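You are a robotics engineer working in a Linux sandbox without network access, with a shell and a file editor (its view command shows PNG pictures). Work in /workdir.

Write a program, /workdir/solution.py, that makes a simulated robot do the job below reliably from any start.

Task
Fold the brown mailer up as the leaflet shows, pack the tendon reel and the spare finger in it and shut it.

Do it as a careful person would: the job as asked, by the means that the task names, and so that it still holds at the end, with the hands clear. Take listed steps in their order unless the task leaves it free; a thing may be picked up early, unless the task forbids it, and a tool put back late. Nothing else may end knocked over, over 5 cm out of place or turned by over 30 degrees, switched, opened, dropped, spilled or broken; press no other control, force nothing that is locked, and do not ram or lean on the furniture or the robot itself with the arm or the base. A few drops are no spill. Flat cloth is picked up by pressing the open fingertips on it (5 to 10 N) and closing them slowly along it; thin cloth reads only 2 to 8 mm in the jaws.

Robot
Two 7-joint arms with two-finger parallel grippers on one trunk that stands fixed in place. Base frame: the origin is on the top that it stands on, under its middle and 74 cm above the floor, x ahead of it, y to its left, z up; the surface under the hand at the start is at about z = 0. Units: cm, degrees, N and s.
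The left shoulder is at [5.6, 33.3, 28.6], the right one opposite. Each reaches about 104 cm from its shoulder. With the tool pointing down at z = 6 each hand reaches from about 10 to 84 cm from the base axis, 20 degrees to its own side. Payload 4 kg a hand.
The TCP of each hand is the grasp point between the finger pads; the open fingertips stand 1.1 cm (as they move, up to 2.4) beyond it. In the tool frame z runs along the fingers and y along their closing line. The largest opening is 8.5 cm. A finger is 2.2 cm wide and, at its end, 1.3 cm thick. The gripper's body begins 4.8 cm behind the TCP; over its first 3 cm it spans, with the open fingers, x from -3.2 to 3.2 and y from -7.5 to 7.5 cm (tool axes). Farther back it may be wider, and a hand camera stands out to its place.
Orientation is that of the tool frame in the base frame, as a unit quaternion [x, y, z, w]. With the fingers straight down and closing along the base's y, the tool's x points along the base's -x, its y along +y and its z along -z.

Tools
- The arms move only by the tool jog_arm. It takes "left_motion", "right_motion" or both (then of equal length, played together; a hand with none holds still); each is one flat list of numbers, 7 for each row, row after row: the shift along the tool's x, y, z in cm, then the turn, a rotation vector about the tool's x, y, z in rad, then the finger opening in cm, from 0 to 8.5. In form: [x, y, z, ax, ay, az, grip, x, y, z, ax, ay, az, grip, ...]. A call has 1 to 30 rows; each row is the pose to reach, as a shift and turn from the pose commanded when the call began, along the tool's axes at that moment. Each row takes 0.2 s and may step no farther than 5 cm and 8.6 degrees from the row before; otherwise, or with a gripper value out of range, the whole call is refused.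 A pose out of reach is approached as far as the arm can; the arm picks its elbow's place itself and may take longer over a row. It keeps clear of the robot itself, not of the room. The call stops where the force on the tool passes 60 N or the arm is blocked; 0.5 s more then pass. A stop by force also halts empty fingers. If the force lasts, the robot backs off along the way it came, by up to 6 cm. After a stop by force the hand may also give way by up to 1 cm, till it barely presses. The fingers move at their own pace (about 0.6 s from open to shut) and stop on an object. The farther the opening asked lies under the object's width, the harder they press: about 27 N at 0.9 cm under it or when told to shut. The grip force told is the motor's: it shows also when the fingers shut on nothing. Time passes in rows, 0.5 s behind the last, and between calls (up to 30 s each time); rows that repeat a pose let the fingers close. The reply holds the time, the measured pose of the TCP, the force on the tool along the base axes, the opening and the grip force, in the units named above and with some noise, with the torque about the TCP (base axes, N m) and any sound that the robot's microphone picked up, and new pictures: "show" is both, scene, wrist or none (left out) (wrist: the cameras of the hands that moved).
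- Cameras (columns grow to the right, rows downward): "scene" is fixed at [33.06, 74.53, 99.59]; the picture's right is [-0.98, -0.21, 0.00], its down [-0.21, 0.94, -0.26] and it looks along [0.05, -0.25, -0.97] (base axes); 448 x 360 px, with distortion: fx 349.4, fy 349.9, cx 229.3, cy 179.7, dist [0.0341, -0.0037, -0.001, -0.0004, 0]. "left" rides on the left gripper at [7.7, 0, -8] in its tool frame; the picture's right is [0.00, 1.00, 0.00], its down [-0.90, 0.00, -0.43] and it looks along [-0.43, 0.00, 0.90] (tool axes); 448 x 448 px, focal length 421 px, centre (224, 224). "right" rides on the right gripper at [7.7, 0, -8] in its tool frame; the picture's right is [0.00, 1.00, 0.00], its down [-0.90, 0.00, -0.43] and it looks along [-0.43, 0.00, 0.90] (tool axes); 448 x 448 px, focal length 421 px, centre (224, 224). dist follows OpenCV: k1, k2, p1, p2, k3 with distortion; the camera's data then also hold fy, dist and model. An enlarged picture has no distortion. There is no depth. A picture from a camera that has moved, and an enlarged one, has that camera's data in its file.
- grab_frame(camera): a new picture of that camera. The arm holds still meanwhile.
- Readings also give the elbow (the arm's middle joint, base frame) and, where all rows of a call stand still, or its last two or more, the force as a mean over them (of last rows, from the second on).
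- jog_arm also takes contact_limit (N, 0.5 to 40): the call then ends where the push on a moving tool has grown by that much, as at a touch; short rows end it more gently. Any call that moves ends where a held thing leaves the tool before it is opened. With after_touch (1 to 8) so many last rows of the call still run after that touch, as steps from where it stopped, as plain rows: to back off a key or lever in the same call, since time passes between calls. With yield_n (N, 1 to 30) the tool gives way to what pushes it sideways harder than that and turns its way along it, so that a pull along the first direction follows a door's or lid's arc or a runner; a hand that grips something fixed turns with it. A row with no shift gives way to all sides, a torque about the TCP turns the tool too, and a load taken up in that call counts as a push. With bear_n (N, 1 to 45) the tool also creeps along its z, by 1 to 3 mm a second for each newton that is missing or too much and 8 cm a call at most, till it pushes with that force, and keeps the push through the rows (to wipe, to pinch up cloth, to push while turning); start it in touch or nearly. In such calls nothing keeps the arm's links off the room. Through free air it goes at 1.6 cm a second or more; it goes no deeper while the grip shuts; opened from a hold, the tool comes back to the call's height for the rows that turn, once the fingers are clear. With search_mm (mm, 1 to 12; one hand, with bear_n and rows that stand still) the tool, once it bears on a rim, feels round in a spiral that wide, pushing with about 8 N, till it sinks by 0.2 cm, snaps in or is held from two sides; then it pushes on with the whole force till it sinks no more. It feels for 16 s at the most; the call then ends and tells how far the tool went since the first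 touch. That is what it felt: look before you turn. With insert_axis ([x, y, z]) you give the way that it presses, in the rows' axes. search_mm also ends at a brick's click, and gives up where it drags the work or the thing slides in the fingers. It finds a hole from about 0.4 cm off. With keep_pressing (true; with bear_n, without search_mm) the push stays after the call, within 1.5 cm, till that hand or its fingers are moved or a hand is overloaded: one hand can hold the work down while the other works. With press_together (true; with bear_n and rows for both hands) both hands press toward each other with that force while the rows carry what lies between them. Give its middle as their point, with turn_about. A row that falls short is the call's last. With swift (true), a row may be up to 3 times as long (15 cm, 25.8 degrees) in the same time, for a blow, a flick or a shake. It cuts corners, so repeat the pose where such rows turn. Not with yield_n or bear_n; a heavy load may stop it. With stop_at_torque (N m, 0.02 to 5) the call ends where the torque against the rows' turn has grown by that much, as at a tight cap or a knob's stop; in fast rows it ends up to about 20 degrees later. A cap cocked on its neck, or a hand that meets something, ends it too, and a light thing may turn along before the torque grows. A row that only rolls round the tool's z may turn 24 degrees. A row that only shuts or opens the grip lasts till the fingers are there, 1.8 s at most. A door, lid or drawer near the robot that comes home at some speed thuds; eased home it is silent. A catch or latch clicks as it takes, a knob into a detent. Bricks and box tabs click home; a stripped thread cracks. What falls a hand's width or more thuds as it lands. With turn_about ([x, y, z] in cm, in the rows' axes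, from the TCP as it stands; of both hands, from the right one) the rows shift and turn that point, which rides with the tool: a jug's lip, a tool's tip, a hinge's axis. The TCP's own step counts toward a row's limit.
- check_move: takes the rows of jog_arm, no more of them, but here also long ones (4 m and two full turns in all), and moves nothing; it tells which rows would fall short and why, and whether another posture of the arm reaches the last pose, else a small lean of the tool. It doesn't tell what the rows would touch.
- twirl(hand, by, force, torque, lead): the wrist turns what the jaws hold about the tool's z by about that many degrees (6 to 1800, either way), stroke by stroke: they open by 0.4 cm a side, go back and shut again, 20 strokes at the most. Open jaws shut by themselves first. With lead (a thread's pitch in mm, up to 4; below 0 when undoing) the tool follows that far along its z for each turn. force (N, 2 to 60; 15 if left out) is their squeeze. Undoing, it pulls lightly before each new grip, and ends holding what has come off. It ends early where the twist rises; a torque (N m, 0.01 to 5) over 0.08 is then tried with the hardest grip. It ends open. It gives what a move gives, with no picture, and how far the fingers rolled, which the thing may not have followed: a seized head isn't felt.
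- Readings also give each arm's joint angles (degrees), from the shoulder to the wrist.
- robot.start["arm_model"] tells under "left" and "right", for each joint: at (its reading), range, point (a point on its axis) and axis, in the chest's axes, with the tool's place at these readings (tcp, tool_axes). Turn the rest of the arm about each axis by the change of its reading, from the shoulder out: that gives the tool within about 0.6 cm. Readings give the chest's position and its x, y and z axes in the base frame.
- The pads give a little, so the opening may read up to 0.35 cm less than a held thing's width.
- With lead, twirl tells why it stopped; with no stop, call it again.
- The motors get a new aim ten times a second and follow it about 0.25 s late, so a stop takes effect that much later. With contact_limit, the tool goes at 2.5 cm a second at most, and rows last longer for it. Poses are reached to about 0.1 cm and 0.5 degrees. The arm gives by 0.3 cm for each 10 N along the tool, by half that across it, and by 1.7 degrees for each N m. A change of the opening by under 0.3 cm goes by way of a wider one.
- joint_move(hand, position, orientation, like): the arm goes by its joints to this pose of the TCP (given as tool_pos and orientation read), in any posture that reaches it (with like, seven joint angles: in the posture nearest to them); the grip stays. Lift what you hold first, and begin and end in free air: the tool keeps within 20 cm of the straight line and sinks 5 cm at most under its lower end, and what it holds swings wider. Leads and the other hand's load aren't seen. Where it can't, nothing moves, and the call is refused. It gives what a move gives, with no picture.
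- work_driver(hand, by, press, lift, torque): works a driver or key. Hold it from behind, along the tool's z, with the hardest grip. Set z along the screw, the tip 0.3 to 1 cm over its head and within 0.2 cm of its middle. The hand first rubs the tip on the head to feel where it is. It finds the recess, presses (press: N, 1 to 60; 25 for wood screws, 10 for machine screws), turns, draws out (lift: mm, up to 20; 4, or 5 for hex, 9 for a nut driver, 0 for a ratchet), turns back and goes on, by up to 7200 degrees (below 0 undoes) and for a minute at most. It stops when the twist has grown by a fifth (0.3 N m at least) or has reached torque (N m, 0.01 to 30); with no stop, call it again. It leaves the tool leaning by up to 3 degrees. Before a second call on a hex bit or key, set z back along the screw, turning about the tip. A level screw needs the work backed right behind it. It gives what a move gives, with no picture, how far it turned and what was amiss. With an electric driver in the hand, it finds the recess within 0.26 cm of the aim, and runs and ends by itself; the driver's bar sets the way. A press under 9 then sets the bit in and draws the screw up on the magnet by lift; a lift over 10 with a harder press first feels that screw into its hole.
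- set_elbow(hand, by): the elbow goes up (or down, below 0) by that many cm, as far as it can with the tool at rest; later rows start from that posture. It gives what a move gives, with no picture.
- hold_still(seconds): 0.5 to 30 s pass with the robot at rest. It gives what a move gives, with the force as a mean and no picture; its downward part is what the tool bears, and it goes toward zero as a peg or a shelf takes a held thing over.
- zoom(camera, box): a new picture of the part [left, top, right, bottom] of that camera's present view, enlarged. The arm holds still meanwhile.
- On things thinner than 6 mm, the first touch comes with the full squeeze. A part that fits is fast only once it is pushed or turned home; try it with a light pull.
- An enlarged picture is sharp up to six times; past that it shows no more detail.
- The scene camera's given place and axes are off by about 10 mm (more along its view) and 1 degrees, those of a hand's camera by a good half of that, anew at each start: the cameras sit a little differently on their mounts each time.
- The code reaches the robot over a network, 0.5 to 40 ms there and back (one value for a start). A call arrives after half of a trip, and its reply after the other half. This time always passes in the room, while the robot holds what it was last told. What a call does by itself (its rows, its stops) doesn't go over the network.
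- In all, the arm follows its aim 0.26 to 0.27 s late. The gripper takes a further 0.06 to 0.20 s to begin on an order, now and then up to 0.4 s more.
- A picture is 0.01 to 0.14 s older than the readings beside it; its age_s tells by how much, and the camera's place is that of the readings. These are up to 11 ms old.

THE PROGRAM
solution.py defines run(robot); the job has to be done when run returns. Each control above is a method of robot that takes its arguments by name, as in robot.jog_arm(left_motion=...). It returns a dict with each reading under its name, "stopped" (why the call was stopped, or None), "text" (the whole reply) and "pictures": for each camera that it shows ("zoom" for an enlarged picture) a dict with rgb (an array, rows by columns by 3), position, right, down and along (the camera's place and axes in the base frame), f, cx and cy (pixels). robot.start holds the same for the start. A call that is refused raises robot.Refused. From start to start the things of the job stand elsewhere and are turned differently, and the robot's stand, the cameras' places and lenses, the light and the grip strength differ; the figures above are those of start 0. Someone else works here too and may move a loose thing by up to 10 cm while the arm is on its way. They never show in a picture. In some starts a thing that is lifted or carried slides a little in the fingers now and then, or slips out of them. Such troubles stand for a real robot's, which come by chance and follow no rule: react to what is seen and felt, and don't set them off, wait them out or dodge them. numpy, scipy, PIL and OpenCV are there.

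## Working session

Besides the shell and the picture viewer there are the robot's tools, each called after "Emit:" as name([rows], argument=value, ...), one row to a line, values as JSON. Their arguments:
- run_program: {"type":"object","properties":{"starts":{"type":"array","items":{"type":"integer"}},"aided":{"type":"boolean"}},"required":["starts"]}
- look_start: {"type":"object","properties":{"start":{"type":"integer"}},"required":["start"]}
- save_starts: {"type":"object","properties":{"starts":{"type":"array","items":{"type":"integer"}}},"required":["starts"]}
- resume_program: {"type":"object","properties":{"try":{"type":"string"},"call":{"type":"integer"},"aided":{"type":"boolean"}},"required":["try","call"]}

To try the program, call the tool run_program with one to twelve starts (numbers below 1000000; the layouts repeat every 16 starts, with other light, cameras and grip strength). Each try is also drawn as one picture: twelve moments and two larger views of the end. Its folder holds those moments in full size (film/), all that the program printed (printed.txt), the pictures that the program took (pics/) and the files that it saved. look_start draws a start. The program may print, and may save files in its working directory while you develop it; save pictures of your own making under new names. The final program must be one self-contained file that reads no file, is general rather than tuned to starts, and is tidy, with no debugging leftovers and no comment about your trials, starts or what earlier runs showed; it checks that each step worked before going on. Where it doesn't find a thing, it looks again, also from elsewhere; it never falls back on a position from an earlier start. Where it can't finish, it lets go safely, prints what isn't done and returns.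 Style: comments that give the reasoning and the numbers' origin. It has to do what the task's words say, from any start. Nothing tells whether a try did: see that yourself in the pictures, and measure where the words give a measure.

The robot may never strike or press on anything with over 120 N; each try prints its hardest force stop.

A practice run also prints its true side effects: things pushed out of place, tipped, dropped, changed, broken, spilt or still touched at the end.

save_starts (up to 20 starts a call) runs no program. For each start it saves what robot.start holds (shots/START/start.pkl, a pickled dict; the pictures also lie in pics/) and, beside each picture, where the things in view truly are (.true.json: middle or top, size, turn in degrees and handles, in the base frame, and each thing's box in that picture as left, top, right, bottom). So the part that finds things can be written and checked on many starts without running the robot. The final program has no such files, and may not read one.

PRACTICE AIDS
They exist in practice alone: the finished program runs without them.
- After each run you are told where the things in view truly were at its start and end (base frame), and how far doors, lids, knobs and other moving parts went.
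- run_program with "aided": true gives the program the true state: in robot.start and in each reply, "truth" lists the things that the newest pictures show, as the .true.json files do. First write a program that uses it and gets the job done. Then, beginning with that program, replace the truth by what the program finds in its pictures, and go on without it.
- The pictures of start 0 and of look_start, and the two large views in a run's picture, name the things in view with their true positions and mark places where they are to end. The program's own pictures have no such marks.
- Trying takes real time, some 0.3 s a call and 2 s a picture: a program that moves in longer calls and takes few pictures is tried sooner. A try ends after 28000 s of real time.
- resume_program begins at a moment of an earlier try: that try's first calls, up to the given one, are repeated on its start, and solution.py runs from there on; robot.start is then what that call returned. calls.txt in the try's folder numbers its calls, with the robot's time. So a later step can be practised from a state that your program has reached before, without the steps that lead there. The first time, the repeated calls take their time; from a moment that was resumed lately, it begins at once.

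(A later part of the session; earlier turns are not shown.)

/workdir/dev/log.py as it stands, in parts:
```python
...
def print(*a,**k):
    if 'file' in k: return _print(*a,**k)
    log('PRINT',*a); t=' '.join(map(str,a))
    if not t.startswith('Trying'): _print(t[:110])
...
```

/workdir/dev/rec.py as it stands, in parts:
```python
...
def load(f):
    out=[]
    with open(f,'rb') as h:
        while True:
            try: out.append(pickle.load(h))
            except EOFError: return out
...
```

```bash
cd /workdir; echo "### 23"; ./lg runs/071_start23 11 150 | head -40;  echo "### 19"; ./lg runs/071_start19 16 150 | head -30
```

```text
### 23
1138s c323 == 11 pack the tendon reel [3680s] [34.7 31.3 38.5]
1155s c325 item tendon reel [55.9 53.65 0. ] 0.97 [0. 0. 5.]
1179s c334 item tendon reel [44.61 38.19 0. ] 0.75 [0.1 -0.1 18. ]
1188s c336 item tendon reel [44.34 38.03 0. ] 0.93 [-0.1 -0.3 18. ]
1203s c341 find29 prior [0. -0.2 0.5] err [0. 0. 0.4] 0.97/0.04 
1208s c343 item tendon reel [22.08 20.41 0. ] 0.00 [-15.8 -23.9 18. ]
1213s c345 item tendon reel [44.5 38.25 0. ] 0.87 [0. 0. 18.]
1216s c347 item tendon reel [44.7 38.35 0. ] 0.74 [0.2 0.1 18. ]
1216s c347 in box [12.05 -0.66 0.9 ] -56.0
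1231s c350 item tendon reel [44.4 38.25 0. ] 0.84 [-0.1 -0.1 18. ]
1245s c353 TROUBLE the jaws missed the tendon reel
1264s c360 find30 prior [-1.2 0.7 -4.6] err [0. -0.1 -0.2] 0.95/0.04 
1270s c362 item tendon reel [44.86 38.83 0. ] 0.94 [0. -0.1 20. ]
1270s c362 in box [11.49 -0.87 0.9 ] -63.0
1278s c364 item tendon reel [44.96 38.88 0. ] 0.86 [0.1 0. 20. ]
1291s c367 TROUBLE the jaws missed the tendon reel
1308s c374 find31 prior [-0.7 -0.1 0.8] err [0. -0.1 0.4] 0.96/0.04 
1313s c376 item tendon reel [45.39 39.41 0. ] 0.85 [0.1 0. 21. ]
1313s c376 in box [11.43 -0.6 0.9 ] -63.0
1322s c378 item tendon reel [45.19 39.46 0. ] 0.87 [-0.1 0. 21. ]
1336s c381 TROUBLE the jaws missed the tendon reel
1352s c388 find32 prior [-0.6 -0.1 0.4] err [0. 0. 0.1] 0.96/0.04 
1357s c390 item tendon reel [45.82 39.89 0. ] 0.85 [0.1 0.1 21. ]
1357s c390 in box [11.43 -0.6 0.9 ] -63.0
1366s c392 item tendon reel [45.92 39.79 0. ] 0.86 [0.2 0.1 21. ]
1380s c395 TROUBLE the jaws missed the tendon reel
1398s c402 find33 prior [-0.8 0. -0.9] err [0. 0. -0.4] 0.96/0.04 
1402s c404 item tendon reel [46.27 40.46 0. ] 0.85 [0. 0.1 21. ]
1402s c404 in box [11.41 -0.66 0.9 ] -64.0
1413s c406 item tendon reel [46.19 40.48 0. ] 0.97 [0. 0.1 21. ]
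1426s c409 TROUBLE the jaws missed the tendon reel
1442s c416 find34 prior [-0.7 -0.4 2.6] err [-0.1 0. -0.3] 0.97/0.04 
1446s c418 item tendon reel [46.69 40.98 0. ] 0.85 [0.1 0. 23. ]
1446s c418 in box [11.38 -0.28 0.9 ] -63.0
1457s c421 item tendon reel [46.54 41.01 0. ] 0.97 [-0.1 0. 23. ]
1471s c424 TROUBLE the jaws missed the tendon reel
1488s c431 find35 prior [-0.8 0.1 -0.3] err [0. 0. 0.] 0.96/0.04 
1492s c433 item tendon reel [47.09 41.51 0. ] 0.95 [-0.1 0.1 23. ]
1492s c433 in box [11.3 -0.22 0.9 ] -63.0
1500s c435 item tendon reel [47.15 41.44 0. ] 0.97 [0. 0.1 23. ]
### 19
1410s c391 == 16 shut the lid [4096s] [39.3 55.3 173.9]
1410s c391 slide 19.0 [39.33 55.32 173.87] [36.33 49.32 453.87]
1442s c393 glance36 prior [-0.1 -0.1 -0.1] fit [-0.1 -0.1 0.1] 0.92/0.07 free 0.92 
1451s c395 hold left pinch [5.5 -5.1 3.4] lean 0 g 0.25
1476s c404 find37 prior [-0.3 0. -0.3] err [0.1 -0.1 -0.3] 0.97/0.04 
1490s c409 glance38 prior [0.1 -0.1 -0.3] fit [-0.2 0.1 -0.9] 0.83/0.05 free 0.83 
1504s c414 hold right rim [-9.2 0.5 6.1] lean 22 g 5.80
1504s c414 bend left m 2.1 axis [0.3 0.7 0.7] cam [0.9 -0.2 -0.2] tip [1. 8.7 14.4]
1552s c427 find39 prior [0.2 -0.3 -0.3] err [0. -0.1 -0.1] 0.92/0.05 lid=48(46) lwing=101(98) rwing=97(98) tf=52(53) 
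1577s c431 glance40 prior [0. -0.1 -0.1] fit [-0.3 0.1 0. ] 0.84/0.08 free 0.83 
1591s c436 hold right rim [-9.2 0.5 6.1] lean 22 g 5.80
1591s c436 bend left m 1.9 axis [0.3 0.6 0.7] cam [0.9 -0.2 -0.3] tip [-1.3 -1.2 16.2]
1638s c450 find41 prior [0.1 -0.1 0.1] err [0. -0.1 0.1] 0.93/0.06 lid=51(49) lwing=103(98) rwing=96(98) tf=49(51) 
1666s c454 glance42 prior [0. -0.1 0.1] fit [-0.3 0.1 0. ] 0.86/0.09 free 0.85 
1680s c459 hold right rim [-9.2 0.5 6.1] lean 22 g 5.77
1680s c459 bend left m 1.3 axis [0.3 0.6 0.7] cam [0.9 -0.2 -0.3] tip [-3.8 -1.2 16.2]
1725s c472 find43 prior [0.1 -0.1 -0.5] err [0. -0.1 -0.4] 0.93/0.06 lid=52(51) lwing=103(98) rwing=96(98) tf=52(51) 
1751s c477 glance44 prior [0. -0.1 -0.4] fit [-0.2 0.1 -0.3] 0.86/0.07 free 0.83 
1764s c481 hold right rim [-9.2 0.5 6.1] lean 22 g 5.80
1764s c481 bend left m 0.9 axis [0.2 0.6 0.8] cam [1. -0.1 -0.1] tip [1.3 -1.3 16. ]
1813s c496 find45 prior [0. -0.2 0. ] err [0. -0.2 0.1] 0.92/0.05 lid=54(52) lwing=104(98) rwing=96(98) tf=48(49) 
1813s c496 slide 2.0 [36.4 51.39 95.11] [36.4 51.39 445.11]
1847s c498 glance46 prior [0. -1.2 -1.9] fit [0. -1.2 -1.9] 0.00/9.00 free 0.00 
1852s c499 TROUBLE a finger met the edge that it was to pass
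1870s c506 find47 prior [0.1 -3.9 -11.9] err [0.1 -0.1 0.1] 0.49/0.06 0.95/0.05 lid=53(52) lwing=98(98) rwing=96(98) tf=51(52) 
1870s c506 slide 2.0 [32.75 50.27 107.07] [32.75 50.27 457.07]
1905s c508 glance48 prior [0.1 -0.7 -0.9] fit [0.3 -0.1 0.5] 0.65/0.49 free 0.69 ALARM
1920s c514 find49 prior [0.1 -0.7 -0.9] err [-0.1 -0.1 0.3] 0.95/0.06 
1920s c514 TROUBLE the card has been moved
1932s c518 find50 prior [-0.1 -0.1 0.3] err [-0.1 -0.2 0.3] 0.94/0.06 lid=55(52) lwing=100(98) rwing=97(98) tf=49(52) 
```

```bash
cd /workdir; cat > dev/tr.py <<'E'
import sys,pickle
def recs(run):
    f=open(f'{run}/rec.pkl','rb')
    while 1:
        try: yield pickle.load(f)
        except EOFError: return
if __name__=='__main__':
  for run in sys.argv[2:]:
    last={}
    for r in recs(run):
        if r['tag'][0]=='find' and r['tag'][2] and any(k in r['tag'][2] for k in sys.argv[1].split(',')): last[r['tag'][1]]=r
    print(run)
    for n,r in list(last.items())[:9]:
        T={k:v[0] for k,v in r['truth'].items() if v[0] is not None}; t=r['tag'][2]; s='right' if 'right' in t else 'left'
        print(f'  {n:2d} {t[:34]:34s}',' '.join(f'{a}={T.get(b,-999):.0f}' for a,b in dict(bw='back wall',lid='lid',fw='front wall',be=f'{s} back ear',fe=f'{s} front ear',ow=f'{s} outer wall',wt=f'{s} wall top',iw=f'{s} inner wall').items()))
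E
python dev/tr.py upright,side,tab runs/071_start{16,17,19,20,23} | cut -c1-110;  python dev/tr.py upright,raise\ the\ r runs/071_start{24,27}; for s in 16 17 19 20 23; do ./lg runs/071_start$s 7 100 | sed '/== 11/,$d' | grep "heard\|bend \|== 8\|== 10" | sed 's/.*heard.*/click/; s/.*== \([0-9]*\).*/\n step \1:/; s/.*bend \(.\)[a-z]* m \(.*\) axis\(.*\) cam.* tip\(.*\)/\1\3\4/' | tr '\n' ' '; echo; done
```

```text
runs/071_start16
   9 set the back wall upright          bw=93 lid=-46 fw=71 be=-46 fe=-1 ow=0 wt=-0 iw=0
  20 raise the right side               bw=84 lid=-44 fw=90 be=79 fe=86 ow=41 wt=25 iw=5
  21 roll in and lock the right side    bw=83 lid=-44 fw=90 be=89 fe=89 ow=90 wt=83 iw=96
  23 raise the left side                bw=83 lid=-44 fw=90 be=81 fe=86 ow=42 wt=24 iw=4
  24 roll in and lock the left side     bw=84 lid=-44 fw=90 be=89 fe=90 ow=90 wt=76 iw=104
  26 press the left tab home            bw=84 lid=-44 fw=90 be=89 fe=89 ow=90 wt=91 iw=89
runs/071_start17
   8 set the back wall upright          bw=94 lid=-42 fw=70 be=-46 fe=-4 ow=-0 wt=-0 iw=0
  17 raise the right side               bw=83 lid=-45 fw=90 be=80 fe=86 ow=41 wt=26 iw=5
  18 roll in and lock the right side    bw=83 lid=-45 fw=90 be=89 fe=90 ow=90 wt=80 iw=99
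  20 press the right tab home           bw=83 lid=-45 fw=83 be=89 fe=89 ow=90 wt=89 iw=90
  22 raise the left side                bw=83 lid=-45 fw=90 be=84 fe=86 ow=40 wt=25 iw=5
  23 roll in and lock the left side     bw=84 lid=-45 fw=90 be=89 fe=90 ow=90 wt=77 iw=102
  26 press the left tab home            bw=84 lid=-45 fw=90 be=89 fe=89 ow=90 wt=92 iw=88
runs/071_start19
   6 set the back wall upright          bw=94 lid=-44 fw=71 be=-46 fe=-1 ow=0 wt=-0 iw=0
  17 raise the right side               bw=82 lid=-45 fw=90 be=77 fe=87 ow=41 wt=28 iw=5
  18 roll in and lock the right side    bw=82 lid=-45 fw=90 be=89 fe=90 ow=90 wt=73 iw=106
  20 press the right tab home           bw=83 lid=-45 fw=83 be=89 fe=90 ow=90 wt=87 iw=92
  22 raise the left side                bw=83 lid=-45 fw=90 be=82 fe=85 ow=40 wt=22 iw=9
  23 roll in and lock the left side     bw=83 lid=-45 fw=90 be=89 fe=90 ow=90 wt=76 iw=103
  25 press the left tab home            bw=84 lid=-45 fw=90 be=89 fe=89 ow=90 wt=90 iw=89
runs/071_start20
   8 set the back wall upright          bw=94 lid=-46 fw=71 be=-46 fe=-1 ow=0 wt=-0 iw=-0
  18 raise the right side               bw=88 lid=-43 fw=90 be=86 fe=86 ow=40 wt=29 iw=4
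  19 roll in and lock the right side    bw=87 lid=-43 fw=90 be=86 fe=86 ow=49 wt=52 iw=41
  20 roll in and lock the right side    bw=87 lid=-43 fw=90 be=89 fe=89 ow=90 wt=86 iw=94
  22 raise the left side                bw=87 lid=-43 fw=90 be=85 fe=86 ow=42 wt=27 iw=4
  23 roll in and lock the left side     bw=87 lid=-43 fw=90 be=85 fe=86 ow=50 wt=52 iw=41
  24 roll in and lock the left side     bw=87 lid=-43 fw=90 be=85 fe=87 ow=50 wt=52 iw=50
  25 roll in and lock the left side     bw=87 lid=-43 fw=90 be=85 fe=87 ow=52 wt=51 iw=61
  29 roll in and lock the left side     bw=87 lid=-43 fw=90 be=89 fe=90 ow=90 wt=78 iw=102
runs/071_start23
   8 set the back wall upright          bw=94 lid=-46 fw=71 be=-46 fe=-1 ow=-0 wt=-0 iw=0
  19 raise the right side               bw=84 lid=-45 fw=90 be=78 fe=87 ow=41 wt=24 iw=4
  20 roll in and lock the right side    bw=82 lid=-44 fw=90 be=89 fe=90 ow=90 wt=76 iw=104
  22 press the right tab home           bw=83 lid=-45 fw=83 be=89 fe=89 ow=90 wt=88 iw=91
  24 raise the left side                bw=83 lid=-45 fw=89 be=86 fe=86 ow=42 wt=24 iw=6
  25 roll in and lock the left side     bw=84 lid=-45 fw=89 be=86 fe=86 ow=51 wt=46 iw=64
  26 roll in and lock the left side     bw=84 lid=-45 fw=89 be=89 fe=90 ow=90 wt=77 iw=102
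  28 press the left tab home            bw=84 lid=-45 fw=89 be=89 fe=89 ow=90 wt=91 iw=88
runs/071_start24
   8 set the back wall upright          bw=94 lid=-43 fw=72 be=-46 fe=-1 ow=0 wt=-0 iw=0
  21 raise the right side               bw=79 lid=-44 fw=90 be=80 fe=86 ow=41 wt=28 iw=4
runs/071_start27
   6 set the back wall upright          bw=94 lid=-44 fw=72 be=-46 fe=-1 ow=0 wt=-0 iw=0
  19 raise the right side               bw=83 lid=-44 fw=90 be=78 fe=85 ow=37 wt=12 iw=21
l [0.3 -0. 1. ] [17.4 -2.4 -0.8]   step 8: l [-0. -0. 1.] [18.4 0. 7.7] click r [-0.3 -0. 1. ] [-17.4 -2.4 -0.8]   step 10: r [-0. -0.2 1. ] [-18.4 1.1 8. ] l [-0. -0.3 1. ] [-8.4 0.5 6.5] click 
l [0.3 -0. 1. ] [17.4 2.4 -0.8]   step 8: l [-0. -0.2 1. ] [18.4 2.3 8. ] l [-0. -0. 1.] [8.4 0. 6.3] click r [-0.3 -0. 1. ] [-17.4 2.4 -0.8]   step 10: r [-0. -0. 1.] [-18.4 1.2 7.7] l [-0. -0. 1.] [-8.4 0. 6.3] click 
l [0.3 -0. 1. ] [17.4 2.4 -0.8]   step 8: l [-0. 0.2 1. ] [18.4 0.1 8. ] l [-0. -0. 1.] [8.4 0. 6.3] click r [-0.3 -0. 1. ] [-17.4 -2.4 -0.8]   step 10: r [-0. -0.2 1. ] [-18.4 2.3 8. ] r [-0. -0. 1.] [-8.4 0. 6.3] click 
l [0.3 -0.2 0.9] [17.5 -1.2 -0.6]   step 8: l [-0. -0.2 1. ] [18.4 1.1 8. ] l [0.5 -0.2 0.8] [8.8 2.5 5.2] click r [-0.3 -0. 1. ] [-17.4 2.4 -0.8]   step 10: r [-0. 0.2 1. ] [-18.4 -1.1 8. ] r [-0.5 0.2 0.8] [-8.6 -0.1 5.4] r [-0.5 0.2 0.8] [-8.6 -2.5 5.4] r [-0.5 0.2 0.8] [-8.5 -0.1 5.5] 
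l [0.3 -0. 1. ] [17.4 -2.4 -0.8]   step 8: l [-0. -0. 1.] [18.4 1.2 7.7] l [-0. -0. 1.] [8.4 0. 6.3] click r [-0.3 -0. 1. ] [-17.4 -2.4 -0.8]   step 10: r [-0. -0.2 1. ] [-18.4 2.3 8. ] r [-0.5 -0. 0.8] [-8.4 0. 5.3] l [-0. -0.3 1. ] [-8.4 0.5 6.5] click 
```

```bash
cd /workdir; cat dev/x2.py; cat dev/vtest.py | head -30; python -c "import threadpoolctl" ; python -c "
import numpy as np; c=np.show_config('dicts'); print(c['Build Dependencies']['blas']['name'], np.__version__)
import cv2; print(cv2.getNumThreads())"; env | grep -i "thread\|OMP"; nproc; free -g | head -2; which gcc cc; python -c "import numba"
```

```text
ONCE=[1]
@wrapm(Bending,'bend')
def _(old,self,step,plan):
    if step.kind=='roll' and ONCE:
        ONCE.pop(); s=plan.stroke; n=len(s); up=lambda p:p._replace(p=p.p+Z*1.0)
        plan=plan._replace(stroke=s[:n-17]+[up(p) for p in s[-4:]])
    old(self,step,plan)
# offline: re-read the recorded finds.  python dev/vtest.py run [find numbers]
import sys,glob,time,re
exec(''.join(open(f).read() for f in sorted(glob.glob('/workdir/src/[abce]_*.py'))))
sys.path.insert(0,'/workdir/dev'); from rec import load
np.set_printoptions(precision=1,suppress=True,linewidth=200)
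SHORT=lambda n:''.join(w[0] for w in n.split()) if n not in('lid','left lid wing','right lid wing') else {'lid':'lid','left lid wing':'lwing','right lid wing':'rwing'}[n]
STEPS=leaflet_steps()
def mkview(r):
    lens=Lens(); lens.error,lens.wood=r['error'],r['wood']
    return View(dict(position=r['p'],right=r['R'][:,0],down=r['R'][:,1],along=r['R'][:,2],f=r['f'],cx=r['centre'][0]+.5,cy=r['centre'][1]+.5,rgb=cv2.imdecode(r['png'],1)),r['balls'],lens)
def finds(run):
    R=load(run+'/rec.pkl'); k=-1; at={}
    for l in open(run+'/log.txt'):
        if m:=re.search(r'== (\d+) ',l): k=int(m[1])
        if m:=re.search(r'(find|glance)(\d+)',l): at[int(m[2])]=k
    for n in sorted({r['tag'][1] for r in R if r['tag']!='x'}):
        rs=[r for r in R if r['tag']!='x' and r['tag'][1]==n]; T=rs[-1]['truth']; t=T.get('brown mailer')
        yield n,rs[0]['tag'][0],(STEPS[at[n]] if rs[0]['tag'][2] else None),rs,t and np.array([*t[1][:2],t[2]]),{k:v[0] for k,v in T.items() if v[0] is not None}
def err(site,t): return np.r_[to_local(t,site*[1,1,0])[:2],wrap(site[2]-t[2])].round(1)+0. if t is not None else site
if __name__=='__main__':
    run=sys.argv[1]; only=set(map(int,sys.argv[2:]))
    for n,kind,step,rs,t,T in finds(run):
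        if kind!='find' or (only and n not in only) or (not only and not step): continue
        t0=time.time(); fit=read_card([mkview(r) for r in rs],rs[0]['site'],rs[0]['seen'],step); names=family(step.goal) if step else ()
        print(n,err(fit.site,t),f'{fit.share:.2f}/{fit.doubt:.2f}',' '.join(f'{SHORT(k)}={v:.0f}({T.get(k,np.nan):.0f})' for k,v in fit.folds.items() if k in names or abs(v-T.get(k,v))>6),f'{time.time()-t0:.0f}s',flush=True)
scipy-openblas 2.3.5
2
2
               total        used        free      shared  buff/cache   available
Mem:               3           0           3           0           0           3Traceback (most recent call last):
  File "<string>", line 1, in <module>
    import threadpoolctl
ModuleNotFoundError: No module named 'threadpoolctl'
which: no gcc in (/usr/local/sbin:/usr/local/bin:/usr/sbin:/usr/bin:/sbin:/bin)
which: no cc in (/usr/local/sbin:/usr/local/bin:/usr/sbin:/usr/bin:/sbin:/bin)
Traceback (most recent call last):
  File "<string>", line 1, in <module>
    import numba
ModuleNotFoundError: No module named 'numba'
```

```bash
cd /workdir; export OMP_NUM_THREADS=1; (python -m cProfile -o /tmp/mock0.prof dev/mock.py 0 > /tmp/o1.txt 2>&1 &); python -m cProfile -o /tmp/v.prof dev/vtest.py runs/071_start16 > /tmp/o2.txt; cat /tmp/o2.txt | cut -c1-120; cat > dev/prof.py <<'E'
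import pstats,sys,io
s=io.StringIO(); p=pstats.Stats(sys.argv[1],stream=s); print('total',round(p.total_tt))
rows=[(v[3],v[2],v[0],k[2],k[0].split('/')[-1][:12]) for k,v in p.stats.items()]
print('CUM',' | '.join(f'{n}:{c:.0f}/{N}' for c,t,N,n,f in sorted(rows,reverse=True) if f[1:2]=='_' or f=='<string>')[:1300] )
print('OWN',' | '.join(f'{n[:28]}:{t:.1f}/{N}' for c,t,N,n,f in sorted(rows,key=lambda r:-r[1])[:22]))
E
python dev/prof.py /tmp/v.prof; sleep 100; cat /tmp/o1.txt
```

```text
3 [0.  0.  0.3] 0.98/0.05 fw=12(10) 2s
5 [-0.1  0.  -0.1] 0.98/0.05 fw=71(71) 2s
7 [ 0.1 -0.1  0. ] 0.98/0.05 bw=65(63) lid=13(14) 11s
9 [ 0.  -0.1  0.4] 0.96/0.06 bw=86(93) lid=-36(-46) lbe=-45(-46) rbe=-43(-46) 12s
13 [ 0.   0.  -0.2] 0.98/0.06 lbe=82(81) 1s
14 [ 0.1  0.  -0.3] 0.98/0.05 lfe=86(86) 1s
18 [-0.1  0.1 -0.1] 0.97/0.05 rbe=79(79) 1s
19 [-0.1  0.  -0.2] 0.94/0.05 rfe=85(84) 1s
20 [ 0.  -0.1 -0.1] 0.98/0.05 row=43(41) rwt=15(25) riw=11(5) 4s
21 [ 0.   0.  -0.2] 0.98/0.04 row=90(90) rwt=90(83) riw=90(96) 4s
23 [ 0.3  0.1 -0.1] 0.97/0.06 rwt=90(83) riw=90(96) low=45(42) lwt=14(24) liw=10(4) 5s
24 [ 0.2  0.  -0.2] 0.97/0.05 rwt=90(83) riw=90(96) low=90(90) lwt=90(76) liw=90(104) 3s
26 [ 0.1  0.  -0.2] 0.94/0.04 rwt=90(83) riw=90(97) low=90(90) lwt=90(91) liw=90(89) 4s
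33 [0.  0.  0.4] 0.94/0.04 rwt=90(83) riw=90(97) lwing=98(98) 2s
35 [0.1 0.  0.4] 0.96/0.04 rwt=90(83) riw=90(97) rwing=98(98) 2s
37 [ 0.1 -0.1  0.5] 0.94/0.04 rwt=90(83) riw=90(97) tf=48(49) 1s
41 [0.  0.  0.1] 0.90/0.07 lid=90(88) rwt=90(82) riw=90(97) lwing=98(98) rwing=98(96) tf=85(91) 13s
total 71
CUM read_card:68/17 | score:58/4161 | edge_score:58/4161 | in_sight:47/8594 | fit_card:10/34 | edge_profiles:10/8594 | placement:7/219924 | measure:7/136 | norm:6/358150 | sees:5/8594 | unit:5/202082 | card_edges:4/5277 | on_panel:4/73618 | to_world:3/26762 | rot:3/38716 | pixels:3/28014 | placed:2/28014 | import_module:1/24 | __getattr__:1/2 | to_local:1/8611 | <module>:1/1 | apply:1/26762 | _hinge:1/1898 | <module>:0/1 | leaflet_steps:0/1 | add:0/17 | __init__:0/17 | <module>:0/1 | __getattr__:0/9 | __init__:0/34 | <module>:0/1 | <module>:0/1 | <module>:0/1 | <module>:0/1 | _compile:0/1336 | compile:0/253 | <module>:0/1 | ear_step:0/4 | <lambda>:0/4 | ear_stroke:0/4 | _holds:0/1 | at:0/128 | <module>:0/1 | <module>:0/1 | side_step:0/4 | <lambda>:0/4 | <module>:0/1 | <module>:0/1 | <module>:0/1 | <module>:0/1 | pushing:0/202 | press:0/270 | upright:0/551 | <module>:0/1 | side_stroke:0/2 | bootstrap:0/1 | leaned:0/650 | <module>:0/1 | <module>:0/1 | <module>:0/1 | wall_step:0/2 | <module>:0/1 | <lambda>:0/2 | wall_stroke:0/2 | side_point:0/98 | <module>:0/1 | <module>:0/1 | at:0/74 | shut_step:0/1 | <lambda>:0/1 | shut_stroke:0/1 | wing_step:0/2 | <lambda>:0/2 | wing_stroke:0/2 | <module>:0/1 | at:0/74 | at:0/55 | swung:0/76 | spread_over:0/17 | <genexpr>:0/10669 | edge:0/70 | <modul
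OWN in_sight:18.5/8594 | <method 'reduce' of 'numpy.u:7.7/905054 | roll:4.7/146132 | placement:4.3/219924 | edge_profiles:3.0/8594 | sees:2.3/8594 | norm:2.1/358150 | <remap>:1.9/17188 | rot:1.7/38716 | placed:1.7/28014 | eye:1.6/258777 | unit:1.4/202082 | on_panel:1.2/73618 | pixels:1.1/28014 | normalize_axis_tuple:1.1/157700 | fit_card:1.0/34 | card_edges:0.9/5277 | <method 'sum' of 'numpy.ndar:0.8/542835 | <built-in method numpy.zeros:0.8/507412 | apply:0.7/26762 | edge_score:0.6/4161 | _clip:0.6/8907
```

```bash
cd /workdir && wc -l src/*.py dev/*.py && cat build && ls runs | tail -30 && ls -la /tmp/mock0.prof /tmp/o1.txt
```

```text
   291 src/a_core.py
   607 src/b_strokes.py
   384 src/c_plan.py
   130 src/d_arms.py
   401 src/e_views.py
   219 src/f_looking.py
   482 src/g_job.py
    79 dev/aid.py
    18 dev/diag.py
    11 dev/draw.py
    19 dev/e1.py
    19 dev/e2.py
    35 dev/e3.py
    12 dev/e4.py
    23 dev/e5.py
    16 dev/e6.py
     4 dev/ed.py
    46 dev/elb.py
    20 dev/gm.py
    11 dev/kin.py
     7 dev/lay.py
   122 dev/lib0.py
   143 dev/log.py
    15 dev/m1.py
    12 dev/m2.py
    27 dev/m3.py
    24 dev/m4.py
    24 dev/m5.py
     5 dev/m6.py
     5 dev/m7.py
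    30 dev/m8.py
    53 dev/mock.py
    28 dev/off.py
   291 dev/old_g_job.py
    17 dev/opt_ear.py
     5 dev/prof.py
    16 dev/rec.py
    13 dev/rect.py
  2572 dev/sol_070.py
  2657 dev/sol_071.py
     1 dev/state.py
    17 dev/tables.py
    15 dev/tr.py
    29 dev/vlib.py
    25 dev/vtest.py
    17 dev/x1.py
     7 dev/x2.py
  9004 total
#!/bin/sh
# ./build [FLAG=value ...] [dev/xN.py] : src parts + development logging (+ experiment);  ./build final : the program alone
if [ "$1" = final ]; then cat src/[a-g]_*.py > solution.py
else { cat src/[a-g]_*.py; for a in "$@"; do case "$a" in dev/x*.py) ;; *.py) cat "$a";; *) echo "$a";; esac; done; cat dev/log.py; for a in "$@"; do case "$a" in dev/x*.py) cat "$a";; esac; done; } > solution.py; fi
python -m py_compile solution.py
064_start15
064_start8
064_start9
065_start0
065_start13
065_start14
065_start3
065_start5
065_start9
066_start14
066_start3
067_start3
068_start14
068_start2
068_start6
068_start9
069_start2
070_start2
071_start16
071_start17
071_start19
071_start20
071_start21
071_start23
071_start24
071_start25
071_start26
071_start27
071_start30
071_start31
-rw-r--r-- 1 agent agent 452215 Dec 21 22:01 /tmp/mock0.prof
-rw-r--r-- 1 agent agent     74 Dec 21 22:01 /tmp/o1.txt
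```

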